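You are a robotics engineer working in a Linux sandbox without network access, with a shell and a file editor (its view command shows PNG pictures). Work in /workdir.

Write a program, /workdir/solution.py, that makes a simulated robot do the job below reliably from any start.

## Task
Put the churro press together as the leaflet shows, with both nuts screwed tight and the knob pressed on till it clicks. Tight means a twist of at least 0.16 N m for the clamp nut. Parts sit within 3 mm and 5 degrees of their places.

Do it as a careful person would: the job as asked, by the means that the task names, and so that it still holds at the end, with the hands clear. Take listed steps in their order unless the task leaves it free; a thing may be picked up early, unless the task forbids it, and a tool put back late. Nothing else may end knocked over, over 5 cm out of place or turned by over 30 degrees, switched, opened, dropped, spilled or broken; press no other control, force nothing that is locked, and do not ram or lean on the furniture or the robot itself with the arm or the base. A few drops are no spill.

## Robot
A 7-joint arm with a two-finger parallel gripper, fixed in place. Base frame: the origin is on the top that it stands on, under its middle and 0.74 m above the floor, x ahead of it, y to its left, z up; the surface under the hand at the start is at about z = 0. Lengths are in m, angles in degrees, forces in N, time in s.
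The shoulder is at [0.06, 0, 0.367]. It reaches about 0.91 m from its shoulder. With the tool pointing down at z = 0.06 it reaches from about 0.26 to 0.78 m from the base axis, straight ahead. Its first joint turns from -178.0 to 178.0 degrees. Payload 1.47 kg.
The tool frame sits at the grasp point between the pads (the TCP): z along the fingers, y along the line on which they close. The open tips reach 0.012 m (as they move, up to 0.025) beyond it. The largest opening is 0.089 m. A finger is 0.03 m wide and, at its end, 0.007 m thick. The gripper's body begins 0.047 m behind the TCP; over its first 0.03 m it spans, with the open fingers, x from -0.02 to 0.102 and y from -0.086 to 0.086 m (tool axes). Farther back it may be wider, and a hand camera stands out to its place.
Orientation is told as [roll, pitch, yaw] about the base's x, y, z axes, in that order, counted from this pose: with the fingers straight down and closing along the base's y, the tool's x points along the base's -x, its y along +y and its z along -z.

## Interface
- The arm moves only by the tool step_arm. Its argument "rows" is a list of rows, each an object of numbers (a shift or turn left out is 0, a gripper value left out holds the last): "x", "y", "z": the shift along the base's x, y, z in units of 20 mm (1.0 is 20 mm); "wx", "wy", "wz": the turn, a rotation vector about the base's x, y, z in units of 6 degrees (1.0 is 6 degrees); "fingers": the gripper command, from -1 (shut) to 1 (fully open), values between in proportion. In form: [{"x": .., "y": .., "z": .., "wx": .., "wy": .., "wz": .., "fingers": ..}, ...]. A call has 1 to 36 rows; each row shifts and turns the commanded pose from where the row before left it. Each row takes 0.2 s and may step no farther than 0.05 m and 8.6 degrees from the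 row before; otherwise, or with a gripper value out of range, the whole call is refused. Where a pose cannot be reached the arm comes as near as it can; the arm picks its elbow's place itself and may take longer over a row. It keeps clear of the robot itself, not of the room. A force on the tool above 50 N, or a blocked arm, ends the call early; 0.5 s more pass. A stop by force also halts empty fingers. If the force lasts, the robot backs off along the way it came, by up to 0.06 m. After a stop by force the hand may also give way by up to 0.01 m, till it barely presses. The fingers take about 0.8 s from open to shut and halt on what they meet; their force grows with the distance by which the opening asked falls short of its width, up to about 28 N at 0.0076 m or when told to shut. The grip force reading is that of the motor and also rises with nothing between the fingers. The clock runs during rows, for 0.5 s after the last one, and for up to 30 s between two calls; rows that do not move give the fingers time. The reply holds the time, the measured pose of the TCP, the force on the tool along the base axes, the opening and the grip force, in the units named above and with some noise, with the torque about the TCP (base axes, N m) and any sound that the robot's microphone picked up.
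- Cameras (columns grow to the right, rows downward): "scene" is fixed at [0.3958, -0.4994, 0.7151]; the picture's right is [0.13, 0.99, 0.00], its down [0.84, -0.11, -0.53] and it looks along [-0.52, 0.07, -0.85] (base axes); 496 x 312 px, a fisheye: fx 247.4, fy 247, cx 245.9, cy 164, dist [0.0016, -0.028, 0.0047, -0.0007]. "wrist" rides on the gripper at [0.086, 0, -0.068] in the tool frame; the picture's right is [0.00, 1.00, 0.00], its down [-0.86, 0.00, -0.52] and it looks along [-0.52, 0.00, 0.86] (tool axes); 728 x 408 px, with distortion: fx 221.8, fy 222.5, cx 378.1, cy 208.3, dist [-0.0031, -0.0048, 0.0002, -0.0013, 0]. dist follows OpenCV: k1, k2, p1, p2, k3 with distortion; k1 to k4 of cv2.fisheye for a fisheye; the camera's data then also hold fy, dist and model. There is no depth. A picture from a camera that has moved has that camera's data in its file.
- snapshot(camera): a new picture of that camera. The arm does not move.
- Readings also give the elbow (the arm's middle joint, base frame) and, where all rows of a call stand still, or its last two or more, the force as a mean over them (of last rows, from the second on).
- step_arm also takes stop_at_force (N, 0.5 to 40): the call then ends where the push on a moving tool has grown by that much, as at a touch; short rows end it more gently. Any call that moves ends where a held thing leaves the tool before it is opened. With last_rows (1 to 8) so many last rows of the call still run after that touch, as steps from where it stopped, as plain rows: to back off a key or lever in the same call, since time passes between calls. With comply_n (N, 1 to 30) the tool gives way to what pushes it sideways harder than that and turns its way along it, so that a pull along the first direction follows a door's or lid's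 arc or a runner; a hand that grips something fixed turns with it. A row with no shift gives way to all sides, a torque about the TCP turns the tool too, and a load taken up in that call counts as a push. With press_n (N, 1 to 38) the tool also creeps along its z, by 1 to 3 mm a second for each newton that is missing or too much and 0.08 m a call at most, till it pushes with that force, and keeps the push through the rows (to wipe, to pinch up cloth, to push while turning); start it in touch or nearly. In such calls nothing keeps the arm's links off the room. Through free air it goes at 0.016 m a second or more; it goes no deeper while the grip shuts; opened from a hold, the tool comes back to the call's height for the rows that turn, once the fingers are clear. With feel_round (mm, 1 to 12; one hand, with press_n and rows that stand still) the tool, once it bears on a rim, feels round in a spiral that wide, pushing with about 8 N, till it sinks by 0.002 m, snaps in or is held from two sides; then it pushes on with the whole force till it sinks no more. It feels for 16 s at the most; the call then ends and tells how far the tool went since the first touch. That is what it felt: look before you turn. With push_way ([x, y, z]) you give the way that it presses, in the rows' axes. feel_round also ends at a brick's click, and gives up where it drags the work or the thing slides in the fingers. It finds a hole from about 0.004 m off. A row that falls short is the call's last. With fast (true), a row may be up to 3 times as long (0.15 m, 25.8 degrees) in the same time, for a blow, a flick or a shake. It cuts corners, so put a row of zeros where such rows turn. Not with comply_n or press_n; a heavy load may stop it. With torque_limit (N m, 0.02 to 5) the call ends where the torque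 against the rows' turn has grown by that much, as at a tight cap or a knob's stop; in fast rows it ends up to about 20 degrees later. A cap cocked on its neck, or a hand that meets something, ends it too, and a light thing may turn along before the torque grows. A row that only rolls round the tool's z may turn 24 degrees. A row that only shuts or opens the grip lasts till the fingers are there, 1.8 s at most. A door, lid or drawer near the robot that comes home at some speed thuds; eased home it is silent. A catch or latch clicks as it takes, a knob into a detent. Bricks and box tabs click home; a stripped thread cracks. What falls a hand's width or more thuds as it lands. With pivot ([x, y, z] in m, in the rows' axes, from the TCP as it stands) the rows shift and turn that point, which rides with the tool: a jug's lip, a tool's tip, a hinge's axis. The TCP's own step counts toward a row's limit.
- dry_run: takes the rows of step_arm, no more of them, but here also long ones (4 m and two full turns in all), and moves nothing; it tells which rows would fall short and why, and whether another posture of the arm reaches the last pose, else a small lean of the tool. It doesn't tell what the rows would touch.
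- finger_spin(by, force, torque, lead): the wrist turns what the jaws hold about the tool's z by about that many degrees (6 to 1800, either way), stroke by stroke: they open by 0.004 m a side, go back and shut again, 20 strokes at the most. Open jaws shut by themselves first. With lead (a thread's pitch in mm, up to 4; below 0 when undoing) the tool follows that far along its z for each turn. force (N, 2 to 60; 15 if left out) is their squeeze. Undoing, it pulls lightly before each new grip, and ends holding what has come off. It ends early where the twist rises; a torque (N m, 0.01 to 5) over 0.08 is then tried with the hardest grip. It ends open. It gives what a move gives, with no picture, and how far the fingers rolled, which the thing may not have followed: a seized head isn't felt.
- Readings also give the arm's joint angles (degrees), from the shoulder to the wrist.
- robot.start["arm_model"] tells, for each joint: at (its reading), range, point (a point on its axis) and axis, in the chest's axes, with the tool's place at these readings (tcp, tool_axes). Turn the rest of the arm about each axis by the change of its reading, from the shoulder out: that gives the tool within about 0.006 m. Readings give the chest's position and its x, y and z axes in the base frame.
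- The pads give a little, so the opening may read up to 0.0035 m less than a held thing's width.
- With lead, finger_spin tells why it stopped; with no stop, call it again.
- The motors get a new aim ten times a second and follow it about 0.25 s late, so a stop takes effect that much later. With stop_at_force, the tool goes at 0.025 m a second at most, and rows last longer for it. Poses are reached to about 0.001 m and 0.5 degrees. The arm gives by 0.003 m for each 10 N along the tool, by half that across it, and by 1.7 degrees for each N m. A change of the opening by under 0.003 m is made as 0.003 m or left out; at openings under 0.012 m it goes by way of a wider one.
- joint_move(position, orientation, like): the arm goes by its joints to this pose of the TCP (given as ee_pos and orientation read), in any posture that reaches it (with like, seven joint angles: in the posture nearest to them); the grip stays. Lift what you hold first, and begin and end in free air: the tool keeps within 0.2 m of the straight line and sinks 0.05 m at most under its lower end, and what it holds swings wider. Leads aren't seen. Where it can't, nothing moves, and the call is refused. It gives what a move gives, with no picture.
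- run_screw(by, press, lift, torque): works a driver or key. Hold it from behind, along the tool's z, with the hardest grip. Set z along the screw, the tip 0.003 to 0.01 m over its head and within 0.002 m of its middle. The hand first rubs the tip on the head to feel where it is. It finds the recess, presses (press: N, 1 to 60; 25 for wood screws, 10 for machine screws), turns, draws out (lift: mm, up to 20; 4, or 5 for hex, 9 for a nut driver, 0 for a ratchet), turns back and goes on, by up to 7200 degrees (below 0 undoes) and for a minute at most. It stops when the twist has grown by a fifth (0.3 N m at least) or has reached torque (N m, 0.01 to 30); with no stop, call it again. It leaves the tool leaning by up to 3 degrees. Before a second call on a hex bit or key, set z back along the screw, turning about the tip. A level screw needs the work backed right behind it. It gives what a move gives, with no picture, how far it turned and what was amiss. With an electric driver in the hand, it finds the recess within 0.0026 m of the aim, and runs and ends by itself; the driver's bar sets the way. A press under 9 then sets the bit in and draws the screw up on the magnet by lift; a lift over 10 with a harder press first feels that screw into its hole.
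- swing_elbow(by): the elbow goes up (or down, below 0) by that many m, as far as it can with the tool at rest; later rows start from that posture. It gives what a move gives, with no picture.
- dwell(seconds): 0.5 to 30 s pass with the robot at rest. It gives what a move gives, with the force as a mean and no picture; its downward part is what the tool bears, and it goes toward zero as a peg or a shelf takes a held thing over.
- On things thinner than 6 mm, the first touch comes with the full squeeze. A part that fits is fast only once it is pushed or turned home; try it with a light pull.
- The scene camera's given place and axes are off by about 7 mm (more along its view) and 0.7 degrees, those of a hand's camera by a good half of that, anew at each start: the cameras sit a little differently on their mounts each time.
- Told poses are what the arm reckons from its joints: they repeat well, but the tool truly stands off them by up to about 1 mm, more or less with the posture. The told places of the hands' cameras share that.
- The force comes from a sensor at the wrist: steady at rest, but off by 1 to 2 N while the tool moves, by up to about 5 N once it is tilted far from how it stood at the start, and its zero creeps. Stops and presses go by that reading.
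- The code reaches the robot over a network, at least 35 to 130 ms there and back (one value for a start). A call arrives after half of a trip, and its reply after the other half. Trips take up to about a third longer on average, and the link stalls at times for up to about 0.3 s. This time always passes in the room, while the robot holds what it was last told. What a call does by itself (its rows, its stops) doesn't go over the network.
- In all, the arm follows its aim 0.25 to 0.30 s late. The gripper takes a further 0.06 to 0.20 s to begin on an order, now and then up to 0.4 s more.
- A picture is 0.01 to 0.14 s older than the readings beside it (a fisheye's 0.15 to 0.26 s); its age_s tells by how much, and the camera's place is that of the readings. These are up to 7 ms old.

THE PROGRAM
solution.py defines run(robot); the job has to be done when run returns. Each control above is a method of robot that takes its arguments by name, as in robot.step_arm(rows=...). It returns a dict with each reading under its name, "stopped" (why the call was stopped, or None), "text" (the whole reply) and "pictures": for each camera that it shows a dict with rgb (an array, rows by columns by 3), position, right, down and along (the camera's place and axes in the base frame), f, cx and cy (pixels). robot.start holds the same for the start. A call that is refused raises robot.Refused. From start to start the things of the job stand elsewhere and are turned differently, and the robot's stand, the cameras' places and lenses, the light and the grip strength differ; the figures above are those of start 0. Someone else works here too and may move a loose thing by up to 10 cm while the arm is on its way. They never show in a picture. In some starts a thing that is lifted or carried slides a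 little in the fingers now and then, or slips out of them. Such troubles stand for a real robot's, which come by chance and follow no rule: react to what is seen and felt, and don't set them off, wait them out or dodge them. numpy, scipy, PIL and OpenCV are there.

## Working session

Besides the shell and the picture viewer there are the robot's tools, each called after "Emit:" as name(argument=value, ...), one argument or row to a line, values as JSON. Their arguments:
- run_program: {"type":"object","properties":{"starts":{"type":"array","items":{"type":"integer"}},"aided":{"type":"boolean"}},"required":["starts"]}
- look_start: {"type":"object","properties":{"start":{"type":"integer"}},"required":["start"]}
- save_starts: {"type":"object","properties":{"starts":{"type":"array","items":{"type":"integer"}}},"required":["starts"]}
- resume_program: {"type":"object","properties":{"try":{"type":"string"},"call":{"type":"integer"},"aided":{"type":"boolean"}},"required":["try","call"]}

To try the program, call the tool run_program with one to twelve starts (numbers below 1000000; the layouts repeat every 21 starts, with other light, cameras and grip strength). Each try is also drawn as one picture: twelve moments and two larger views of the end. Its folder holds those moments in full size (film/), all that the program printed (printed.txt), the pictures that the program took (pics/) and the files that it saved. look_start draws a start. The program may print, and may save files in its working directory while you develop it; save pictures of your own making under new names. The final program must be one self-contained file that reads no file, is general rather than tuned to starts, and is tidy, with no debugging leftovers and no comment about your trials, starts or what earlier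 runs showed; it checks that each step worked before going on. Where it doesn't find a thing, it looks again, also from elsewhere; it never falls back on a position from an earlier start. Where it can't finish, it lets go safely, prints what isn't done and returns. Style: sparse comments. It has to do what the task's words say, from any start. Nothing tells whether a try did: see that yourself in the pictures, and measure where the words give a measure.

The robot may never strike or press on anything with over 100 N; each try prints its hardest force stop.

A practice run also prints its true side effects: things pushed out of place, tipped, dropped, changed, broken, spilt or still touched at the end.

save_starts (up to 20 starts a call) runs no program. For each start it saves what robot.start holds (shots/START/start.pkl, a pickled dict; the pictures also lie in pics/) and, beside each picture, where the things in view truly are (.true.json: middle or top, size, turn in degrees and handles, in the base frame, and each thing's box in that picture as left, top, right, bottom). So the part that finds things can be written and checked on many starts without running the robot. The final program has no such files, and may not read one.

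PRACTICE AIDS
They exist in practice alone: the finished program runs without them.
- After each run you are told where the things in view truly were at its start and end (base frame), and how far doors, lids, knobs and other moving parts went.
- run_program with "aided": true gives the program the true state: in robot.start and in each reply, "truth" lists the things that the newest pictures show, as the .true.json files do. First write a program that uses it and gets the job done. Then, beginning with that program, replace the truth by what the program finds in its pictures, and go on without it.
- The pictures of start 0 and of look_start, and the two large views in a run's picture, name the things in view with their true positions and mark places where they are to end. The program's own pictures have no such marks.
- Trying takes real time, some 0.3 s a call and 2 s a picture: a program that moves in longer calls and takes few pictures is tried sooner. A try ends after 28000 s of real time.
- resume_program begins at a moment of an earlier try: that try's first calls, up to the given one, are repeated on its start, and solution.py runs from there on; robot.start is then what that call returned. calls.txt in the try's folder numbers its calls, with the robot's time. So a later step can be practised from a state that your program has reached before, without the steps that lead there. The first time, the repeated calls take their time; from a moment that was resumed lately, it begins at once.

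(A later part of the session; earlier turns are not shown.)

```bash
cd /workdir; ls; wc -l src/*; cat build.sh; cat src/c_parts.py
```

```text
L
S
build.sh
dev
pics
runs
shots
solution.py
src
start0
  196 src/a_geom.py
  153 src/b_arm.py
  122 src/c_parts.py
  337 src/d_vision.py
  219 src/e_table.py
  272 src/f_plan.py
  294 src/g_hand.py
  315 src/h_job.py
 1908 total
#!/bin/bash
cd /workdir
if [ "$1" = final ]; then cat src/[a-z]_*.py > solution.py; else cat src/[a-z]_*.py dev/hook.py "$@" > solution.py; fi
python3 -c "import ast;ast.parse(open('solution.py').read())"

# ---------------------------------------------------------------- the parts
# Each has its origin under its middle and x along its length.

ALL, NEAR, FAR = 0, 1, -1


def edge(half, corner, z, side=ALL, at=0.0):
    """Points, outward normals and visible side of a level outline."""
    rows = []
    inner = np.array(half) - corner
    for quarter, sign in enumerate(([1, 1], [-1, 1], [-1, -1], [1, -1])):
        start = quarter * np.pi / 2
        count = int(np.clip(corner / 0.0018, 4, 14))
        for angle in start + (np.arange(count) + 0.5) / count * np.pi / 2:
            normal = np.array([np.cos(angle), np.sin(angle)])
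            rows.append([*inner * sign + corner * normal, z, *normal, 0, side])
        normal, length = np.array([np.cos(start), np.sin(start)]), inner[1 - quarter % 2]
        for s in np.linspace(-length, length, int(length / 0.0016)):
            rows.append([*normal * half + s * normal[::-1], z, *normal, 0, side])
    return np.array(rows) + [at, 0, 0, 0, 0, 0, 0]


def circle(radius, z, side=ALL, at=0.0):
    return edge((radius, radius), radius, z, side, at)


Solid = namedtuple('Solid', 'half corner bottom top at', defaults=[0.0])


def drum(radius, bottom, top, at=0.0):
    return Solid((radius, radius), radius, bottom, top, at)


class Part:
    """A part's shape and looks; tilts are those in degrees at which it can come to rest."""

    def __init__(self, colour, level, solids, edges, hole=0.0, tilts=(0,)):
        self.colour, self.level, self.solids, self.hole, self.tilts = colour, level, solids, hole, np.radians(tilts)
        self.flank = 'grey' if colour in ('bright line', 'pale', 'dark') else colour
        self.edges = np.vstack(edges)
        self.half, self.corner = max(solids)[:2]
        self.height = max(solid.top for solid in solids)
        self.long = self.half[0] > self.half[1]
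        self.hulls = [np.vstack([edge(solid.half, solid.corner, z, at=solid.at)[::2, :3] for z in solid[2:4]])
                      for solid in solids]
        self.points = np.vstack(self.hulls)
        self.spheres = np.unique([[x, 0, z, half[1]] for half, _, bottom, top, _ in solids
                                  for x in np.linspace(-1, 1, 7) * (half[0] - half[1])
                                  for z in np.arange(bottom + 0.6 * half[1], max(top, bottom + half[1]), 0.015)], axis=0)

    def middle(self, pose):
        return apply(pose, [0, 0, self.height / 2])

    def resting(self, middle, yaw=0.0, tilt=0.0):
        """Its pose on the table, with its top tilted towards the yaw; of two like ends the far one is the top."""
        if len(self.solids) == 1 and 0 < tilt < 3 and about_z(yaw)[:2, 0] @ (middle[:2] - SHOULDER[:2]) < 0:
            yaw += np.pi
        pose = frame(middle[:2], about_z(yaw) @ rotation([0, tilt, 0])) @ frame([0, 0, -self.height / 2])
        return raised(pose, -apply(pose, self.points)[:, 2].min())


def slab(colour, half, corner, height, holes, hole=0.0):
    outline = [edge(half, corner, height), edge(half, corner, 0, NEAR)]
    return Part(colour, height / 2, [Solid(half, corner, 0, height)],
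                outline + [circle(radius, height, ALL, x) for x, radius in holes], hole)


POST, POST_TOP, POST_SHOULDER, BASE_TOP, ROD_RADIUS = 0.078, 0.245, 0.076, 0.016, 0.0045
POSTS = (-POST, POST)
ROD_END, PAN_MOUTH = circle(0.0036, 0.152), edge((0.0422, 0.0252), 0.0052, 0.017)
HOLDER_LIP, NUT_BOSS = circle(0.0297, 0.044), circle(0.008, 0.015, NEAR)
PARTS = {
    'stand': Part('teal', 0.01, [Solid((0.11, 0.065), 0.0127, 0, BASE_TOP)]
                  + [drum(radius, 0, top, x) for x in POSTS for radius, top in ((0.01, POST_SHOULDER), (0.004, POST_TOP))],
                  [edge((0.11, 0.065), 0.0127, BASE_TOP, FAR)] + [circle(0.009, POST_SHOULDER, ALL, x) for x in POSTS]
                  + [circle(0.0031, POST_TOP, FAR, x) for x in POSTS]),
    'pan': Part('yellow', 0.009, [Solid((0.045, 0.028), 0.008, 0, 0.018)],
                [edge((0.045, 0.028), 0.008, 0.0173, FAR), edge((0.0422, 0.0252), 0.0052, 0.017, NEAR),
                 edge((0.045, 0.028), 0.008, 0.0022, NEAR)]),
    'plate': slab('grey', (0.094, 0.027), 0.009, 0.012, [(0, 0.0187), (-POST, 0.0049), (POST, 0.0049)], 0.0187),
    'bar': slab('dark', (0.094, 0.018), 0.008, 0.014, [(0, 0.0058), (-POST, 0.005), (POST, 0.005)]),
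    'holder': Part('blue', 0.03, [drum(0.0175, 0, 0.014), drum(0.0295, 0.014, 0.044)],
                   [HOLDER_LIP, circle(0.0297, 0.0138, NEAR)], tilts=(0, 48, 90, 180)),
    'nozzle': Part('yellow', 0.035, [drum(0.011, 0, 0.029), drum(0.025, 0.029, 0.037)],
                   [circle(0.025, 0.037), circle(0.0246, 0.0284, NEAR), circle(0.0107, 0.037)], tilts=(0, 64, 90, 180)),
    'knob': Part('red', 0.025, [drum(0.011, 0, 0.016), drum(0.024, 0.016, 0.028), drum(0.016, 0.028, 0.034)],
                 [circle(0.0235, 0.0283, FAR), circle(0.0236, 0.0162, NEAR)], tilts=(0, 58, 100, 180)),
    'ring': Part('red', 0.004, [drum(0.025, 0, 0.008)],
                 [circle(0.0248, 0.0076, FAR), circle(0.0246, 0.0004, NEAR), circle(0.0179, 0.0073, NEAR),
                  circle(0.0182, 0.0009, FAR)], 0.017),
    'collar': Part('green', 0.006, [drum(0.014, 0, 0.012)],
                   [circle(0.0139, 0.012), circle(0.0135, 0.0012, NEAR), circle(0.0054, 0.012)], tilts=(0, 90)),
    'barrel': Part('bright line', 0.11, [drum(0.0255, 0, 0.11)],
                   [circle(0.0255, 0.11), circle(0.0224, 0.11)], 0.0215, (0, 90)),
    'plunger': Part('pale', 0.01, [drum(0.0215, 0, 0.016), drum(ROD_RADIUS, 0.016, 0.152)],
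                    [circle(0.0213, 0.016), circle(0.0213, 0.0004, NEAR)], tilts=(0, 97)),
    'nut': Part('dark', 0.008, [drum(0.008, 0, 0.004), drum(0.0155, 0.004, 0.015)],
                [circle(0.0152, 0.015), circle(0.015, 0.0045, NEAR)] + 3 * [circle(0.0042, 0.015)], tilts=(0, 90)),
    'rest': Part('bright line', 0.032, [drum(0.019, 0, 0.032)], [circle(0.019, 0.032), circle(0.012, 0.032)], 0.012),
}


def kind(name):
    return name.split()[-1]


def shape(name):
    return PARTS[kind(name)]


def tilt_of(pose):
    return np.arccos(np.clip(pose[2, 2], -1, 1))


def yaw_of(pose):
    """Like heading, but also for a part that is tilted about its y."""
    return np.arctan2(-pose[0, 1], pose[1, 1])


def upright(pose):
    return tilt_of(pose) < 0.15
```

```bash
cd /workdir; cat src/g_hand.py
```

```text
# ---------------------------------------------------------------- fetching parts

SURVEY = [(-80, 0.33, 0), (-62, 0.38, 33), (-22, 0.38, 33), (0, 0.33, 0), (22, 0.38, 33), (62, 0.38, 33), (80, 0.33, 0)]
HIGH = 0.42
EVERYTHING = ['stand'] + LOOSE[:-2] + ['rest'] + LOOSE[-2:]
SEAT_SPREAD = [0.003, 0.003, 0.004, 0.007, 0.007, 0.007]


class Lost(Failed):
    """A part is nowhere to be seen."""


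class Fetcher:
    """Finds parts, takes them and keeps track of how they sit in the fingers."""

    def __init__(self, robot):
        self.arm, self.table = Arm(robot), Table()
        self.camera = Camera(inverse(self.arm.pose) @ told_pose(robot.start['pictures']['wrist']))
        self.name = self.grip = self.held = self.held_view = None

    @property
    def stand(self):
        return self.table.things['stand']

    def look(self):
        return View(self.arm.robot.snapshot(camera='wrist')['pictures']['wrist'], self.arm.opening, self.camera)

    def cross(self, poses):
        for batch in stages(poses):
            if not self.arm.follow(batch, still=batch[-1] is poses[-1]):
                if self.arm.bumped:
                    raise Failed('the arm met something on its way')
                self.arm.straighten()
                reached = np.argmin([np.linalg.norm(pose - self.arm.aim) for pose in batch])
                if not self.arm.follow(batch[reached:], still=1):
                    raise Failed('the arm did not get where it should')
            self.arm.straighten()

    def way_to(self, pose, lowest=0.0):
        """The poses across to above the pose, with a load as low as may be, and those down to it; or None."""
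        arm, obstacles = self.arm, self.table.obstacles()
        load = placed(self.held, shape(self.name).spheres) if arm.holding else None
        legs = way(arm.aim, pose, arm.opening, obstacles, load, lowest)
        if legs is None:
            return None
        up, across, down = legs
        low = arm.holding and across and not lowest and kept_low(arm.aim, across, arm.opening, obstacles, load)
        return low if low and arm.can_follow(low, arm.opening) else up + across, down

    def descend(self, poses):
        if not self.arm.follow(poses, still=1, stop_at_force=6):
            raise Failed('the arm met something on its way down')

    def go(self, pose, lowest=0.0):
        legs = self.way_to(pose, lowest)
        if legs is None:
            raise Failed('the arm has no clear way')
        self.cross(legs[0])
        self.descend(legs[1])

    def rise(self):
        """Takes the empty hand up above the work, points it down, opens it and brings the elbow up."""
        arm = self.arm
        arm.aim = arm.pose
        arm.lift(np.clip(HIGH - arm.aim[2, 3], 0, 0.05), 0.012)
        azimuth, radius, height, _, _, roll = to_polar(arm.aim)
        top = within_reach([azimuth, max(radius, 0.33), max(height, HIGH), 0, 0, roll])
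        if not arm.follow(sum(route(arm.aim, top, HIGH), [])) and not arm.bumped:
            arm.repose(top)
        arm.grip(FULL_OPEN)
        arm.straighten()

    def survey(self, turn=0):
        views = []
        for azimuth, radius, lean in SURVEY[::1 if to_polar(self.arm.aim)[0] < 0 else -1]:
            pose = from_polar(np.radians(azimuth + turn), radius, HIGH, np.radians(lean), 0, np.radians(3 * turn))
            self.cross(sum(route(self.arm.aim, pose, HIGH, 0.38), []))
            views.append(self.look())
        return views

    def get_bearings(self):
        arm = self.arm
        arm.grip(FULL_OPEN)
        arm.lift(max(0.0, HIGH - arm.aim[2, 3]), 0.04)
        arm.repose(from_polar(to_polar(arm.aim)[0], 0.35, HIGH))
        views = self.survey()
        self.camera.balance(views)
        self.table.find_room(views)
        if self.table.find(views, ['stand']):
            views += self.survey(turn=14)
            if self.table.find(views, ['stand']):
                raise Failed('the stand is not to be seen')
        self.table.find(views, EVERYTHING)
        views += self.views_of_stand()
        self.measure_stand(views, SEAT_SPREAD)
        self.table.find(views, EVERYTHING[1:])

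    def views_of_stand(self):
        hands = [self.stand @ flat(0, 0, turn, 0.31) @ frame([0], DOWN) for turn in np.radians([50, 130, 230, 310])]
        hands = [hand for hand in hands if room(hand, self.arm.opening, self.table.obstacles()) > 0]
        views = []
        for hand in sorted(hands, key=lambda hand: to_polar(hand)[5]):
            self.go(hand)
            views.append(self.look())
        return views

    def measure_stand(self, views, seat_spread=None):
        if not views:
            return
        edges = shape('stand').edges
        pose, _ = fit(views, edges[edges[:, 2] == BASE_TOP], self.stand, [0.01, 0.01, 0, 0, 0, 0.05],
                      reaches=(9, 6, 4), seat_spread=seat_spread)
        pose, _ = fit(views, edges, pose, [0.01, 0.01, 0.002, 0, 0, 0.05], reaches=(5, 3, 2, 1.5), seat_spread=seat_spread)
        self.table.things['stand'] = flat(*pose[:2, 3], heading(pose))

    def follow_stand(self):
        before, fitted = self.stand, self.table.fitted
        self.rise()
        self.arm.brushed = False
        self.measure_stand(self.views_of_stand())
        for name in fitted:
            fitted[name] = self.stand @ inverse(before) @ fitted[name]

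    def search(self, name):
        self.rise()
        for turn in (14, -14, 0):
            views = self.survey(turn)
            self.table.refresh(views)
            if self.table.find_again(views, name):
                return True
        return False

    def approach(self, hand, opening):
        """The poses up, across and down to just short of the hand pose; None if the arm cannot get there."""
        legs = way(self.arm.aim, backed(hand), opening, self.table.obstacles(), lowest=0.27)
        return legs if legs and self.arm.can_follow(sum(legs, []) + [hand], opening) else None

    def choose_grasp(self, name, missed):
        """The best grasp that the arm can reach; after a second miss, one unlike those that have missed."""
        pose = self.table.things[name]
        askew = upright(pose) and self.table.on_stand(name, pose)
        choices = [] if askew else grasps(name, pose, self.table.obstacles(but=name))
        choices.sort(key=lambda grasp: sum(np.linalg.norm(grasp.hand - hand) < 0.5 for hand in missed[1:]))
        for grasp in choices[:16]:
            if legs := self.approach(grasp.hand, grasp.grip.width + grasp.grip.spare):
                return grasp, legs
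        return None

    def drag(self, name):
        """Draws a part that cannot be taken where it lies into the open, with the shut fingertips."""
        arm, table, pose = self.arm, self.table, self.table.things[name]
        shift = way_into_open(name, pose, table)
        for hand in pressings(name, pose, shift, table.obstacles(but=name, wall_back=0.01))[:16]:
            if legs := self.approach(hand, 0):
                break
        else:
            raise Failed(f'there is no room to take the {name}')
        self.cross(legs[0] + legs[1])
        arm.grip(0)
        table.doubt(name)
        self.descend(legs[2] + [backed(hand, 0.035)])
        tips = lowest_of(placed(hand, finger_spheres(0)))
        way_in = [hand, raised(hand, -0.6 * tips)] if rolls(name, pose) else [backed(hand, -0.02)]
        if all(arm.move(step, 0.003, stop_at_force=3) for step in way_in):
            arm.move(shifted(arm.aim, shift), 0.004, stop_at_force=6)
        else:
            arm.move(shifted(arm.aim, shift), 0.005, press_n=5, push_way=[0, 0, -1])
        table.things[name] = shifted(pose, shift - UP * apply(pose, shape(name).points)[:, 2].min())
        arm.move(backed(arm.aim), 0.015)
        self.rise()

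    def hover_over(self, name, missed):
        """Brings the open fingers over the part; gives the grasp, or None if it does not lie as expected."""
        arm, table = self.arm, self.table
        if name not in table.things and not self.search(name):
            raise Lost(f'the {name} is not to be seen')
        if arm.drift > 12:
            self.rise()
        planned_at, choice = table.things[name], self.choose_grasp(name, missed)
        if choice is None:
            return self.drag(name)
        grasp, (up, across, down) = choice
        opening = grasp.grip.width + grasp.grip.spare
        self.cross(up + across)
        views = [self.look()]
        table.refresh(views)
        if gap(table.things[name], planned_at) > 0.015 or room(backed(grasp.hand), opening, table.obstacles()) < -0.01:
            return None
        arm.grip(opening)
        self.descend(down)
        views.append(self.look())
        pose = table.locate(views, name)
        if pose is not None:
            table.things[name] = pose
            hand = pose @ inverse(planned_at) @ grasp.hand
            alike = (abs(tilt_of(pose) - tilt_of(planned_at)) < 0.1 and abs(pose - planned_at)[2, 3] < ON_STAND / 2
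                     and abs(wrap(yaw_of(pose) - yaw_of(planned_at))) < 0.5)
            if alike and room(hand, opening, table.obstacles(but=name)) > -0.008:
                return grasp._replace(hand=hand)
        arm.follow(down[::-1] + (up + across)[-1:])
        if pose is None:
            missed.append(grasp.hand)
            table.doubt(name)
            arm.grip(FULL_OPEN)
            table.find_again([views[-1], self.look()], name, planned_at[:2, 3], 0.25)
        return None

    def close_on(self, name, grasp):
        arm, grip = self.arm, grasp.grip
        arm.move(backed(grasp.hand, 0.045))
        arm.aim = arm.pose
        there = arm.move(grasp.hand, 0.004, still=1, stop_at_force=4)
        if there or not grasp.direct and (arm.aim - grasp.hand)[2, 3] < 0.003 and arm.lift(0.0007):
            arm.grip(grip.width - (0.004 if name == 'ring' else 0.012))
            view = self.look()
            pose = self.table.gripped(view, name, grasp) if arm.grips(grip.width) else None
            if pose is not None:
                self.name, self.grip, self.held, self.held_view = name, grip, inverse(view.hand) @ pose, view
                del self.table.things[name]
                arm.holding = True
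                self.lift_clear()
                return True
            if arm.opening < grip.width:
                self.table.doubt(name)
            arm.grip(grip.width + grip.spare)
        arm.move(backed(grasp.hand))
        return False

    def lift_clear(self):
        arm, load = self.arm, placed(self.held, shape(self.name).spheres)
        low = raised(arm.aim, 0.022)
        shift = way_out(low, arm.opening, load, self.table)
        poses = [low, shifted(low, shift), raised(shifted(low, shift), 0.023)]
        arm.follow([pose for a, b in zip([arm.aim] + poses, poses) for pose in between(a, b, 0.012)])

    def check_held(self):
        """Measures anew how the part sits in the fingers; True if it has slid."""
        view, edges = self.look(), shape(self.name).edges
        before = self.held_view.hand @ self.held
        if unmoved(self.held_view, view, edges, before):
            return False
        bias = inverse(fit_held(self.held_view, edges, before, STRAIGHT)[0]) @ before
        expected = view.hand @ self.held @ inverse(bias)
        pose, share = slid_to(view, edges, expected)
        held = inverse(view.hand) @ pose @ bias
        slid = share > 0.3 and abs(apply(held, edges[:, :3]) - apply(self.held, edges[:, :3])).max() > 0.001
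        if slid:
            self.held, self.held_view = held, view
        return slid

    def let_go(self):
        self.arm.holding = False
        self.arm.grip(self.grip.width + self.grip.spare)

    def spot_for_held(self, lowest):
        arm, opening = self.arm, self.grip.width + self.grip.spare
        for _, setting in settings(self.name, arm.aim @ self.held, arm.aim, self.grip.width)[:9:2]:
            for hand in islice(resting_places(self.name, self.held, setting, arm.aim, opening, self.table), 8):
                legs = self.way_to(raised(hand, 0.025), lowest)
                if legs and arm.can_follow(sum(legs, []) + [hand], arm.opening):
                    return hand, legs
        raise Failed(f'there is no room to put the {self.name} down')

    def set_down(self, lowest=0.0):
        """Puts the held part down at a free spot, as nearly upright as the hand can bring it."""
        arm, part = self.arm, shape(self.name)
        hand, (across, down) = self.spot_for_held(lowest)
        self.cross(across)
        if arm.follow(down, stop_at_force=4) and arm.move(raised(hand, 0.006), 0.003, stop_at_force=2):
            arm.move(raised(hand, -0.003), 0.0007, stop_at_force=1.5)
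        pose = arm.pose @ self.held
        tilt = min(part.tilts, key=lambda tilt: abs(tilt - tilt_of(pose)))
        yaw = yaw_of(pose) if upright(pose) else np.arctan2(pose[1, 2], pose[0, 2])
        self.table.things[self.name] = part.resting(part.middle(pose), yaw, tilt)
        self.let_go()
        arm.rest()
        arm.move(backed(arm.aim), 0.015)

    def take(self, name):
        missed = []
        for _ in range(12):
            if self.arm.brushed:
                self.follow_stand()
            grasp = self.hover_over(name, missed)
            if grasp is None:
                continue
            if not self.close_on(name, grasp):
                missed.append(grasp.hand)
            elif grasp.direct and not self.arm.brushed:
                return
            else:
                self.set_down()
        raise Failed(f'the {name} could not be taken')
```

```bash
cd /workdir; cat src/h_job.py
```

```text
# ---------------------------------------------------------------- putting the press together

Step = namedtuple('Step', 'name entry seat into')  # heights of the part's foot, and what it goes into or onto
STEPS = [Step('pan', 0.02, 0.0155, 'stand'), Step('plate', 0.245, 0.0755, 'stand'),
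         Step('holder', 0.0875, 0.073, 'plate'), Step('nozzle', 0.089, 0.063, 'holder'),
         Step('ring', 0.117, 0.1, 'holder'), Step('barrel', 0.117, 0.108, 'holder'),
         Step('plunger', 0.218, 0.108, 'barrel'), Step('bar', 0.26, 0.218, 'plunger'),
         Step('first nut', 0.245, 0.232, 'stand'), Step('second nut', 0.245, 0.232, 'stand'),
         Step('collar', 0.26, 0.232, 'plunger'), Step('knob', 0.26, 0.248, 'plunger')]
NUT_POSTS = {'first nut': -POST, 'second nut': POST}
DROPPED_IN = ('nozzle', 'ring')  # the fingers have no room in the holder
HOLDER_RIM, THREAD_START, KNOB_CATCH = 0.117, 0.2405, 0.25
ON_PIN = {'first nut': THREAD_START, 'second nut': THREAD_START, 'knob': KNOB_CATCH}
SLACK = {'plunger': 0.02, 'knob': 0.005}  # how far short of its goal a part counts as in
LEAST_CONTRAST = {'plunger': 5.5, 'nut': 2.5}
NUT_TORQUE, THREAD_PITCH, THREAD_TURN, SPIN = 0.25, 1.5, 1950, 600
TAPS = [np.zeros(2)] + [reach * np.array([np.cos(angle), np.sin(angle)]) for reach, angles in
                        ((0.0016, (0, 180, 60, 240, 120, 300)), (0.003, (0, 180, 45, 225, 135, 315, 90, 270)))
                        for angle in np.radians(angles)]


class Job(Fetcher):
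    def place_of(self, step):
        """Where the part belongs, by the stand."""
        return self.stand @ frame([NUT_POSTS.get(step.name, 0), 0, step.seat])

    def aim_of(self, step):
        """Where the part has to enter: by what it goes into, a little towards its place."""
        place = self.place_of(step)
        if step.into != 'stand':
            into = self.table.fitted[step.into][:2, 3]
            place[:2, 3] = into + capped((place[:2, 3] - into) / 2, 0.0006)
        return place

    def turn_for(self, step):
        """How to turn the held part at its place so that the hand has the most room."""
        place, choices = self.place_of(step), []
        obstacles = self.table.wall + all_columns(self.table.things)
        for turn in np.radians(np.arange(0, 360, 180 if shape(step.name).long else 5)):
            hand = place @ flat(0, 0, turn) @ inverse(self.held)
            margin = min(room(raised(hand, up), self.grip.width + self.grip.spare, obstacles)
                         for up in np.arange(0, 0.28 - step.seat, 0.02))
            if margin > -0.01:
                choices.append((discomfort(hand, margin, roll=-75 * (step.name in NUT_POSTS)), turn))
        if not choices:
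            raise Failed(f'there is no room to put the {step.name} in')
        return min(choices)[1]

    def foot(self):
        return (self.arm.pose @ self.held)[2, 3]

    def hand_at(self, place, foot):
        return frame([*place[:2, 3], foot], place[:3, :3]) @ inverse(self.held)

    def lower(self, place, entry, goal):
        """Lowers the held part at the place, slowly at the entry and the goal, till it meets something."""
        heights = [self.foot()]
        while heights[-1] > goal - 0.003:
            ahead = min(h for h in heights[-1] - np.array([entry, goal]) if h > -0.004)
            heights.append(heights[-1] - np.clip(ahead - 0.002, 0.0008, 0.004))
        self.arm.follow([self.hand_at(place, z) for z in heights[1:]], stop_at_force=2.5)

    def has_slid(self):
        hidden = self.name == 'plunger' and self.foot() < 0.215
        return not hidden and self.check_held()

    def feel_round(self):
        self.arm.call('step_arm', rows=[{}] * 2, press_n=3, feel_round=3)
        self.arm.aim = self.arm.pose

    def insert(self, place, entry, goal):
        """Brings the part down to the goal height; where it stands on a rim, tries round about."""
        deep_enough = goal + SLACK.get(self.name, min(0.0025, (entry - goal) / 2))
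        aim, taps = place, iter(TAPS[1:])
        for attempt in range(len(TAPS) - 1):
            self.lower(aim, entry, goal)
            slid = self.has_slid()
            if self.foot() < deep_enough:
                return
            if not slid and (self.foot() < entry - 0.0025 or attempt % 6 == 4):
                self.feel_round()
                self.has_slid()
            if self.foot() < entry - 0.0025:
                aim = frame((self.arm.pose @ self.held)[:2, 3], place[:3, :3])
            elif not slid:
                aim = shifted(place, self.arm.aim[:3, :2] @ next(taps))
            self.arm.move(raised(self.arm.aim, 0.003), still=1)
            if self.name in NUT_POSTS and self.arm.reading['ft_force'][2] < -4:  # the thread holds it
                return
            self.arm.move(self.hand_at(aim, self.foot()))
        raise Failed(f'the {self.name} does not go in')

    def put_in(self, step):
        arm, name, turn = self.arm, step.name, flat(0, 0, self.turn_for(step))
        place = self.aim_of(step) @ turn
        self.go(self.hand_at(place, step.entry + 0.025))
        self.check_held()
        arm.move(self.hand_at(place, step.entry + 0.012), 0.004)
        arm.aim = arm.pose
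        if name in DROPPED_IN:
            self.lower(place, 1, HOLDER_RIM - apply(inverse(self.held), UP * tip_reach(arm.opening))[2])
        elif name == 'bar':
            self.insert(place, step.entry, POST_TOP + 0.008)
            self.insert(self.place_of(step) @ turn, POST_TOP, step.seat)
        else:
            self.insert(place, step.entry, ON_PIN.get(name, step.seat))
        self.finish(step)

    def finish(self, step):
        if step.name in NUT_POSTS:
            return self.screw_down(step)
        if step.name == 'knob':
            self.press_on()
        self.arm.lift(0.0005)
        if step.name != 'knob':
            off = (self.place_of(step) - self.arm.pose @ self.held)[:2, 3]
            self.ease(capped(off, 0.0005 if step.name in DROPPED_IN else 0.002))
        if step.name == 'barrel':
            self.centre_holder()
        self.let_go()

    def ease(self, shift):
        return self.arm.move(shifted(self.arm.aim, shift), 0.0006, stop_at_force=2.5)

    def follow_holder(self, view):
        """Notes where the holder has been pushed, with what lies in it."""
        fitted = self.table.fitted
        pose, share = fit([view], HOLDER_LIP, fitted['holder'], [0.0015, 0.0015, 0, 0, 0, 0])
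        push = (pose - fitted['holder'])[:2, 3] * (share > 0.3)
        for name in fitted.keys() & {'holder', *DROPPED_IN}:
            fitted[name] = shifted(fitted[name], push)

    def centre_holder(self):
        """Pushes the holder with the barrel towards the stand's middle, so that the plays of the parts do not add up."""
        for _ in range(4):
            self.follow_holder(self.look())
            offs = np.array([(self.stand - self.table.fitted[name])[:2, 3] for name in ('holder', *DROPPED_IN)])
            if np.linalg.norm(offs, axis=1).max() < 0.0017 or not self.ease(capped(offs.mean(axis=0), 0.0009)):
                break

    def is_down(self, step):
        """Whether the nut is seen nearer its seat than the start of the thread."""
        heights = [raised(self.aim_of(step), up) for up in np.arange(-0.002, 0.014, 0.0005)]
        return best_placed(self.look(), shape(step.name).edges, heights)[2, 3] < (step.seat + THREAD_START) / 2

    def spin(self, by, **options):
        """Turns the nut by strokes; gives how far the fingers rolled."""
        arm = self.arm
        arm.call('finger_spin', by=by, lead=THREAD_PITCH * np.sign(by), **options)
        arm.aim = arm.pose
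        if arm.opening < self.grip.width - 0.004:
            arm.brushed, arm.holding = True, arm.grips(shape(self.name).height)  # it may have tipped over in the fingers
            if not arm.holding:
                self.let_go()
            raise Failed(f'the {self.name} came off its post')
        return abs(arm.reading['fingers rolled']) * np.sign(by)

    def screw_down(self, step):
        """Turns the nut till the twist has risen twice running, with the hand set straight in between."""
        arm, turned, stalls = self.arm, 0, 0
        arm.holding = False
        top, travel = arm.pose[:3, 3], max(self.foot() - step.seat, 0.0)
        for _ in range(12):
            rolled = self.spin(SPIN, force=15, torque=NUT_TORQUE)
            turned += rolled
            stalls = stalls + 1 if 'rose to the torque' in arm.reading['text'] else 0
            cramped = not stalls and rolled < 0.9 * SPIN
            if stalls == 2:
                if turned > THREAD_TURN or self.is_down(step):
                    return
                turned, stalls = max(turned + self.spin(-SPIN, force=25), 0), 0
            self.let_go()
            hand = frame(top - UP * min(turned / 360 * THREAD_PITCH / 1000, travel), about_z(heading(arm.aim)) @ DOWN)
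            if cramped:
                self.rise()
                hand = frame(hand[:3, 3], from_polar(*to_polar(hand)[:3])[:3, :3])
                self.go(raised(hand, 0.03))
                self.let_go()
            arm.move(hand, 0.004, stop_at_force=6)
        raise Failed(f'the {step.name} does not screw down')

    def press_on(self):
        touching = self.arm.pose
        for force in (16, 24, 34):
            self.arm.call('step_arm', rows=[{}] * 10, press_n=force)
            self.arm.aim = self.arm.pose
            if self.arm.clicked:
                return
        self.arm.move(touching, 0.002)
        raise Failed('the knob does not click')

    def verify(self, step, view):
        """Whether the part sits at its place; notes exactly where."""
        if step.into == 'holder':
            self.follow_holder(view)
        part, place, fitted = shape(step.name), self.aim_of(step), self.table.fitted
        edges = ROD_END if step.name == 'plunger' else part.edges
        pose, share = fit([view], edges, best_placed(view, edges, around(place, 0.003)),
                          [0.0015, 0.0015, 0.0005, 0, 0, 0.03 * part.long])
        off = min(gap(pose, place), gap(pose, self.place_of(step)))
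        if step.name in DROPPED_IN:  # their edges are hard to tell from the holder's
            there = colour_share(view, part.colour, apply(pose, circle(0.0215, part.height)[:, :3])) > 0.4
        else:
            there = contrast(view, edges, pose) > LEAST_CONTRAST.get(kind(step.name), 3.8)
        if share < 0.3 or off > 0.004 or not there:
            return False
        fitted[step.name] = pose
        if step.name in ('bar', 'collar'):
            guess = best_placed(view, ROD_END, around(frame([*pose[:2, 3], fitted['plunger'][2, 3]]), 0.0016))
            rod, share = fit([view], ROD_END, guess, [0.001, 0.001, 0, 0, 0, 0])
            fitted['plunger'][:2, 3] = (rod if share > 0.5 else pose)[:2, 3]
        return True

    def sits(self, step):
        """Draws back and looks whether the part sits at its place, if need be from a second side."""
        arm = self.arm
        arm.lift(0.02, 0.007)
        arm.grip(max(arm.opening, 0.06))
        rise = step.seat + 0.06 - self.foot()
        arm.move(raised(arm.aim, rise), 0.02, **({} if rise > 0 else {'stop_at_force': 3}))
        if self.verify(step, self.look()):
            return True
        arm.lift(max(0.0, 0.275 - arm.aim[2, 3]))
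        arm.move(arm.aim @ flat(0, 0, -np.sign(arm.reading['joint angles'][6]) * 0.8), still=1)
        return self.verify(step, self.look())

    def regrip(self, step):
        """Closes the fingers anew where a nut or the knob sits on its pin; True if it is there."""
        arm = self.arm
        place = flat(*self.aim_of(step)[:2, 3], heading(arm.aim), (ON_PIN[step.name] + step.seat) / 2)
        hand = place @ hand_for(self.grip._replace(facing=0))
        self.let_go()
        arm.move(raised(hand, max(arm.aim[2, 3] - hand[2, 3], 0.003)), 0.004)
        if arm.move(hand, 0.004, still=1, stop_at_force=4):
            arm.grip(self.grip.width - 0.012)
            if arm.grips(self.grip.width):
                self.held, arm.holding = inverse(hand) @ place, True
                return True
            self.let_go()
        return False

    def put_away(self):
        """Draws the held part up from the press and puts it on the table, or else leaves it where it sticks."""
        arm = self.arm
        arm.aim = arm.pose
        clear = raised(arm.aim, max(0.0, 0.272 - self.foot()))
        if gap(arm.aim, self.stand) > 0.1 or arm.move(clear, 0.005, stop_at_force=6):
            self.set_down(lowest=0.3)
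        else:
            self.let_go()

    def mend(self, step):
        """Gets over a slip or a setback; True if the part then sits at its place."""
        arm = self.arm
        arm.rest(1)
        if arm.holding:
            self.put_away()
        if step.name in self.table.things:
            self.follow_stand()
            return False
        if self.name != step.name or gap(arm.pose @ self.held, self.place_of(step)) > 0.01:
            return False
        if step.name in ON_PIN:
            if not self.regrip(step):
                return False
            self.finish(step)
        return self.sits(step)

    def fit_part(self, step):
        trouble = None
        for _ in range(7):
            try:
                if trouble and self.mend(step):
                    return
                self.take(step.name)
                self.put_in(step)
                if self.sits(step):
                    return
                if not self.search(step.name):
                    print(f'The {step.name} was felt to go in and lies nowhere else, but is not seen at its place.')
                    self.table.fitted[step.name] = self.aim_of(step)
                    return
                trouble = Failed(f'the {step.name} does not stay at its place')
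            except Lost:
                raise
            except Failed as failure:
                trouble = failure
            print(f'Setback with the {step.name}: {trouble}.')
        raise trouble

    def leave(self):
        """Ends with the hand empty and clear of the work."""
        with suppress(Exception):
            if self.arm.holding:
                self.put_away()
        with suppress(Exception):
            if self.arm.holding:
                self.arm.move(raised(self.arm.aim, -self.foot()), 0.004, stop_at_force=2.5)
                self.let_go()
        with suppress(Exception):
            self.rise()


def run(robot):
    job, steps = Job(robot), list(STEPS)
    try:
        job.get_bearings()
        while steps:
            job.fit_part(steps[0])
            del steps[0]
        print('The churro press is put together.')
    except Exception as failure:
        print(f'Stopped: {failure}. Not fitted: {", ".join(step.name for step in steps)}.')
    job.leave()
```

```bash
cd /workdir; cat src/e_table.py; cat src/b_arm.py
```

```text
# ---------------------------------------------------------------- what lies where

LOOSE = ['pan', 'bar', 'plate', 'holder', 'nozzle', 'knob', 'ring', 'collar', 'barrel', 'plunger',
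         'first nut', 'second nut']
LEAFLET_DEPTH, LEAFLET_TOP, LEAFLET_LEAN = 0.193, 0.265, 0.15
IN_REST, ON_STAND = 0.004, 0.011  # how high the nozzle hangs in its rest, and a part lies on or against the stand
SURE = {'barrel': 0.2, 'rest': 0.12}  # thin rims give low scores
MOUNT_CORNERS = np.array([[x, y, z] for x in (-0.14, 0.14) for y in (-0.13, 0.21) for z in (0.07, 0.1)])


def sure(name):
    return SURE.get(name, 0.42)


def columns_of(name, pose):
    if name == 'leaflet':
        return [column(pose, (0.217, (LEAFLET_DEPTH - back) / 2), LEAFLET_TOP * min(1, (back + 0.02) / LEAFLET_LEAN),
                       at=(0, (LEAFLET_DEPTH + back) / 2)) for back in np.arange(0, LEAFLET_LEAN, 0.02)]
    if upright(pose):
        return [column(pose, solid.half, pose[2, 3] + solid.top, solid.corner, (solid.at, 0))
                for solid in sorted(shape(name).solids, reverse=True)]
    level = flat(0, 0, yaw_of(pose))
    hulls = [apply(inverse(level) @ pose, hull) for hull in shape(name).hulls]
    return [column(level, np.ptp(hull[:, :2], axis=0) / 2, hull[:, 2].max(), at=hull[:, :2].mean(axis=0))
            for hull in hulls]


def all_columns(things, but=None):
    return [one for name, pose in things.items() if name != but for one in columns_of(name, pose)]


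def near(pose, reach):
    return lambda points: np.linalg.norm(points - pose[:2, 3], axis=-1) < reach


def turned_like(name, pose, other):
    """The same place of an upright part, turned as nearly like the other pose as its shape allows."""
    turn = wrap(2 * (yaw_of(pose) - yaw_of(other))) / 2 * shape(name).long
    return flat(*pose[:2, 3], yaw_of(other) + turn, other[2, 3] * upright(other))


def overturned(view, name, pose, before):
    """Whether the pan or a nut shows its underside; a nut's boss is only told with the fingers straight down."""
    if kind(name) == 'nut':
        return contrast(view, NUT_BOSS, pose) > 2.8 if view.hand[2, 2] < -0.99 else tilt_of(before) > 3
    return name == 'pan' and contrast(view, PAN_MOUTH, pose) < 3.5


class Table:
    """The table top, the wall behind it and the things that stand on it."""

    def __init__(self):
        self.top = None
        self.wall = []
        self.things = {}
        self.fitted = {}
        self.false_leads = []

    def obstacles(self, but=None, wall_back=0.0):
        walls = [[*wall[:4], wall[4] - wall_back, *wall[5:]] for wall in self.wall]
        return walls + all_columns({**self.things, **self.fitted}, but)

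    def on_stand(self, name, pose):
        base = columns_of('stand', self.things['stand'])[0]
        return outside(apply(pose, shape(name).points)[:, :2], base).min() < -0.004

    def map(self, views, middle, reach):
        blind = [MOUNT_CORNERS]
        if 'leaflet' in self.things:
            corners = [[x, y, z] for x in (-0.215, 0.215)
                       for y, z in ((-0.004, 0), (LEAFLET_DEPTH, 0), (LEAFLET_LEAN, LEAFLET_TOP + 0.008))]
            blind.append(apply(self.things['leaflet'], corners))
        blind += [apply(pose, hull) for name, pose in self.fitted.items() for hull in shape(name).hulls]
        return Map(views, middle, reach, blind)

    def doubt(self, name):
        """Counts a vain try at the part's spot; after three the spot is ruled out."""
        self.false_leads.append((name, frame(shape(name).middle(self.things[name]))))

    def room_for(self, name, also_on=None):
        """Tells for points whether the part's middle could be there."""
        def allowed(points):
            free = outside(points, self.top) < -0.01
            for other, pose in self.things.items():
                if other not in (name, also_on) and {name, other} != {'rest', 'nozzle'}:
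                    free &= outside(points, columns_of(other, pose)[0]) > 0.6 * shape(name).half[1]
            for foot in (pillar(flat(0, 0), 0.125, 0), column(flat(0, 0.04), (0.12, 0.15), 0)):
                free &= outside(points, foot) > 0.01
            return free & (sum(near(spot, 0.03)(points) for other, spot in self.false_leads if other == name) < 3)
        return allowed

    def find_room(self, views):
        whole = Map(views, (0.45, 0), 0.95)
        share, seen = whole.layer('wood', 0)
        wood = cv2.morphologyEx(np.uint8(share > 0.55), cv2.MORPH_OPEN, np.ones((11, 11)))
        _, labels, stats, _ = cv2.connectedComponentsWithStats(wood)
        if len(stats) < 2:
            raise Failed('the table is not in view')
        points = whole.grid[labels == 1 + stats[1:, cv2.CC_STAT_AREA].argmax()]
        middle, size, degrees = cv2.minAreaRect(np.float32(points))
        top = flat(*middle, np.radians(degrees))
        self.top = column(top, np.array(size) / 2, 0)

        # The leaflet leans at one side of the table, with the wall behind it.
        pale = whole.layer('pale', 0)[0] * (outside(whole.grid, self.top) < -0.02)
        patch = cv2.blur(np.float32(pale), (61, 61))
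        spot = apply(inverse(top), [*whole.grid[np.unravel_index(patch.argmax(), patch.shape)], 0])
        across = int(size[1] < size[0])
        back = top @ flat(0, 0, across * np.pi / 2 + (spot[across] < 0) * np.pi) @ flat(size[across] / 2, 0, -np.pi / 2)
        self.wall = [column(back, (2, 0.5), 2, at=(0, 0.495))]
        along = np.linspace(-0.206, 0.206, 41)
        probes = np.array([[x, y, 0] for y in (0.008, -0.008) for x in along]
                          + [[x, 0.006, 0] for x in np.r_[0.215:0.28:0.01, -0.215:-0.28:-0.01]])
        signs = np.r_[np.ones(41), -np.ones(len(probes) - 41)]
        covered = (0.5 - share) * seen.clip(0, 1)
        spot_x = apply(inverse(back) @ top, spot)[0]
        choices = [back @ flat(spot_x + x, y - LEAFLET_DEPTH, turn) for x in np.arange(-0.26, 0.26, 0.005)
                   for y in np.arange(-0.06, 0.03, 0.005) for turn in np.radians(np.arange(-4, 4.1, 2))]
        cells = (np.array([apply(pose, probes)[:, :2] for pose in choices]) - whole.corner) / CELL
        self.things['leaflet'] = choices[(sample(covered, cells) @ signs).argmax()]

    def find(self, views, names, middle=(0.42, 0), reach=0.85):
        """Looks for these things afresh; gives the names of those that it did not find."""
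        area, missing = self.map(views, middle, reach), []
        for name in names:
            self.things.pop(name, None)
        for name in names:
            score, pose = area.find(name, self.room_for(name))
            if score > sure(name):
                self.things[name] = pose
            else:
                missing.append(name)
        return missing

    def toppled(self, views, name, spot):
        """How well the part matches at the spot, and its pose if it lies toppled there."""
        part, allowed = shape(name), self.room_for(name, 'stand')
        area, close = self.map(views, spot, 0.045 + part.height), near(frame(spot), 0.03 + part.height / 2)
        for lift in (0.0, ON_STAND):
            score, pose = area.study(name, lambda at: close(at) & allowed(at), lift)
            if not self.on_stand(name, pose):
                break
        return score, None if upright(pose) or score < 0.52 else pose

    def find_again(self, views, name, middle=(0.42, 0), reach=0.85):
        """Looks for a part that has moved and may have toppled; True if it is found."""
        missing = self.find(views, [name], middle, reach)
        if len(shape(name).tilts) > 1 and (missing or shape(name).height > 0.1):
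            area, results = self.map(views, middle, reach), []
            patches = area.layer(shape(name).flank, 0.015)[0] * self.room_for(name, 'stand')(area.grid)
            patches = cv2.GaussianBlur(patches, (0, 0), 0.6 * shape(name).half[0] / CELL)
            while len(results) < 5 and patches.max() > 0.3:
                spot = area.grid[np.unravel_index(patches.argmax(), patches.shape)]
                patches[near(frame(spot), 0.06)(area.grid)] = 0
                results.append(self.toppled(views, name, spot))
            pose = max(results, key=lambda result: result[0], default=(0, None))[1]
            if pose is not None:
                self.things[name] = pose
        if name not in self.things:
            area = self.map(views, self.things['stand'][:2, 3], 0.3)
            score, pose = area.find(name, self.room_for(name, 'stand'), ON_STAND)
            if score > 0.8 * sure(name) and self.on_stand(name, pose):
                self.things[name] = pose
        return name in self.things

    def refresh(self, views):
        """Follows the upright loose things that these views show."""
        for name in LOOSE:
            pose = self.things.get(name)
            if pose is None or not upright(pose) or self.on_stand(name, pose):
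                continue
            if min(gap(view.hand, pose) for view in views) > 0.3:
                continue
            area = self.map(views, pose[:2, 3], 0.14 + shape(name).half[0])
            if area.covers(name, pose) > 0.85:
                here, there = area.find(name, near(pose, 0.012)), area.find(name, self.room_for(name))
                score, found = there if there[0] > here[0] + 0.2 else here
                if score > 1.2 * sure(name):
                    self.things[name] = turned_like(name, found, pose)

    def locate_upright(self, view, name):
        part, pose = shape(name), self.things[name]
        pose = pose if upright(pose) else flat(*part.middle(pose)[:2], yaw_of(pose))
        score, found = self.map([view], pose[:2, 3], 0.04 + part.half[0]).find(name, near(pose, 0.02))
        if score < sure(name):
            return None, 0.0
        fits = []
        for guess in (pose, turned_like(name, found, pose)):
            guess = best_placed(view, part.edges, around(guess, 0.008))
            if name == 'nozzle':
                lifted = fit([view], part.edges, guess, [0.005, 0.005, 0.005, 0, 0, 0], reaches=(4, 3, 2))[0]
                guess = flat(*lifted[:2, 3], heading(pose), IN_REST * (lifted[2, 3] > IN_REST / 2))
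            fits.append(fit([view], part.edges, guess, [0.005, 0.005, 0, 0, 0, 0.06 * part.long], reaches=(4, 3, 2, 1.5)))
        return max(fits, key=lambda result: result[1])

    def locate(self, views, name):
        """The exact pose of a thing from close by, or None if it is not about where it was."""
        part, before = shape(name), self.things[name]
        pose, share = self.locate_upright(views[-1], name)
        if share < 0.88 and len(part.tilts) > 1:
            lying = self.toppled(views, name, part.middle(before)[:2])[1]
            if lying is not None:
                return lying @ flat(0, 0, yaw_of(lying) - yaw_of(before)) if tilt_of(lying) > 3 else lying
        if share < 0.35:
            return None
        if overturned(views[-1], name, pose, before):
            return part.resting(pose[:2, 3], yaw_of(pose), np.pi)
        return pose

    def gripped(self, view, name, grasp):
        """The pose of a part that the fingers have closed on and centred; None for a long one not seen there."""
        closing = grasp.hand[:3, 1]
        pose = shifted(self.things[name], closing * (closing @ (view.hand[:3, 3] - grasp.hand[:3, 3])))
        if not upright(pose):
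            return pose
        found, share = fit([view], shape(name).edges, pose, [0.0004, 0.002, 0.0015, 0, 0, 0.03 * shape(name).long],
                           flat(*pose[:2, 3], yaw_of(grasp.hand)), reaches=(4, 3, 2, 1.5))
        return found if share > 0.3 else None if shape(name).long else pose

# ---------------------------------------------------------------- moving

class Refusal(Failed):
    """The robot did not take a call."""


def rows_along(start, poses):
    rows = []
    for pose in poses:
        shift = (pose[:3, 3] - start[:3, 3]) / 0.02
        turn = np.degrees(rotvec(pose[:3, :3] @ start[:3, :3].T)) / 6
        rows.append(dict(zip(('x', 'y', 'z', 'wx', 'wy', 'wz'), map(float, [*shift, *turn]))))
        start = pose
    return rows


def between(start, end, step):
    shift, turn = end[:3, 3] - start[:3, 3], rotvec(end[:3, :3] @ start[:3, :3].T)
    count = int(max(np.linalg.norm(shift) / step, np.linalg.norm(turn) / 0.145) + 0.999) or 1
    return [frame(start[:3, 3] + shift * s, rotation(turn * s) @ start[:3, :3])
            for s in np.arange(1, count + 1) / count]


def within_reach(polar):
    """The pose, drawn in or pushed out as far as the arm needs it."""
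    polar = np.array(polar)
    polar[1] = max(polar[1], np.interp(polar[2], [0.08, 0.28], [0.0, 0.22]))
    pose = from_polar(*polar)
    while posture(pose) is None and np.linalg.norm(apply(pose, -WRIST_BACK * UP) - SHOULDER) > 0.6 and polar[1] > 0.4:
        polar[1] -= 0.004
        pose = from_polar(*polar)
    return pose


def leg(start, end):
    """Poses round the base from one polar pose to another, with the wrist inside its range."""
    change = end - start
    shift = np.linalg.norm(change[:3] * [max(start[1], end[1]), 1, 1])
    turn = abs(change[0] + change[5]) + np.hypot(*change[3:5])
    count = int(max(shift / 0.042, turn / 0.135, abs(change[5]) / 0.2) + 0.99)
    return [within_reach(start + change * step / count) for step in range(1, count + 1)]


def route(start, end, height, inside=1.0, erect=False):
    """The poses up to a height, across and down. It turns no farther out than inside, if erect with no lean."""
    a, b = to_polar(start), to_polar(end)
    turning = (0.32 if abs(a[0] - b[0]) > 0.3 else 0, inside)  # the elbow strays in tight turns
    corners = [np.r_[p[0], np.clip(p[1], *radii), max(p[2], height), p[3:5] * lean, p[5]] for p, radii, lean
               in ((a, (0, 1), 1), (a, turning, not erect), (b, turning, not erect), (b, (0, 1), 1))]
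    across = [pose for p, q in zip(corners, corners[1:]) for pose in leg(p, q)]
    return leg(a, corners[0]), across, leg(corners[-1], b)[:-1] + [end]


def stages(poses):
    """Cuts a route wherever it has turned so far round the base that the elbow may have strayed."""
    azimuths, first = [to_polar(pose)[0] for pose in poses], 0
    for last, azimuth in enumerate(azimuths):
        limit = 0.12 if abs(azimuths[-1] - azimuth) < 0.002 else 0.4
        if abs(azimuth - azimuths[first]) > limit or last in (first + 13, len(poses) - 1):
            yield poses[first:last + 1]
            first = last + 1


def euler(pose):
    return Rotation.from_matrix(pose[:3, :3] @ np.diag([-1, 1, -1])).as_euler('xyz', degrees=True).tolist()


class Arm:
    def __init__(self, robot):
        self.robot = robot
        self.reading = robot.start
        self.aim = self.pose
        self.holding = self.clicked = self.brushed = False

    @property
    def pose(self):
        axes = Rotation.from_euler('xyz', self.reading['orientation'], degrees=True).as_matrix()
        return frame(self.reading['ee_pos'], axes @ np.diag([-1, 1, -1]))

    @property
    def opening(self):
        return self.reading['opening']

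    @property
    def bumped(self):
        return any(word in (self.reading['stopped'] or '') for word in ('force', 'blocked'))

    def call(self, control, **arguments):
        try:
            self.reading = getattr(self.robot, control)(**arguments)
        except self.robot.Refused as refusal:
            raise Refusal(f'the robot refused a move ({refusal})')
        self.clicked |= any(f'heard: {sound}' in self.reading['text'] for sound in ('snap', 'click'))
        self.brushed |= 'leant on' in self.reading['text']
        if self.holding and 'left the tool' in self.reading['text']:
            self.aim, self.holding = self.pose, False
            raise Failed('the part slipped out of the fingers')

    def follow(self, poses, still=0, **options):
        """Runs through the poses; False if the arm was stopped or fell short."""
        poses = [step for a, b in zip([self.aim] + poses, poses) for step in between(a, b, 0.049)]
        poses += poses[-1:] * still
        for first in range(0, len(poses), 36):
            batch = poses[first:first + 36]
            self.call('step_arm', rows=rows_along(self.aim, batch), **options)
            self.aim = batch[-1]
            if self.reading['stopped'] or np.linalg.norm(self.pose[:3, 3] - self.aim[:3, 3]) > 0.004:
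                self.aim = self.pose
                return False
        return True

    def move(self, pose, step=0.04, **options):
        return self.follow(between(self.aim, pose, step), **options)

    def lift(self, by, step=0.02):
        return self.move(raised(self.aim, by), step)

    def can_follow(self, poses, opening):
        rows = rows_along(self.aim, poses[::-int(len(poses) / 30 + 1)][::-1])
        rows[0]['fingers'] = 2 * opening / FULL_OPEN - 1
        try:
            return 'fall short' not in self.robot.dry_run(rows=rows)['text']
        except self.robot.Refused:
            return False

    def repose(self, pose):
        """Goes by the joints to the pose, with the elbow up."""
        with suppress(Refusal):
            self.call('joint_move', position=pose[:3, 3].tolist(), orientation=euler(pose),
                      like=posture(pose).joints.tolist())
            self.aim = pose

    @property
    def drift(self):
        """How many degrees the joints are off the planned posture."""
        plan = posture(self.aim)
        return abs(plan.joints - self.reading['joint angles']).max() if plan else 0.0

    def straighten(self):
        """Brings the elbow back up; a large change of posture has to wait till the hand is empty and high."""
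        if 12 < self.drift < (35 if self.holding else 60 if self.aim[2, 3] < 0.4 else 360):
            self.repose(self.aim)

    def grip(self, opening):
        self.call('step_arm', rows=[{'fingers': float(np.clip(2 * opening / FULL_OPEN - 1, -1, 1))}])

    def grips(self, width):
        return abs(self.opening - width) < min(0.004, width / 2) and self.reading['finger_force'] > 5

    def rest(self, seconds=0.5):
        self.call('dwell', seconds=seconds)
```

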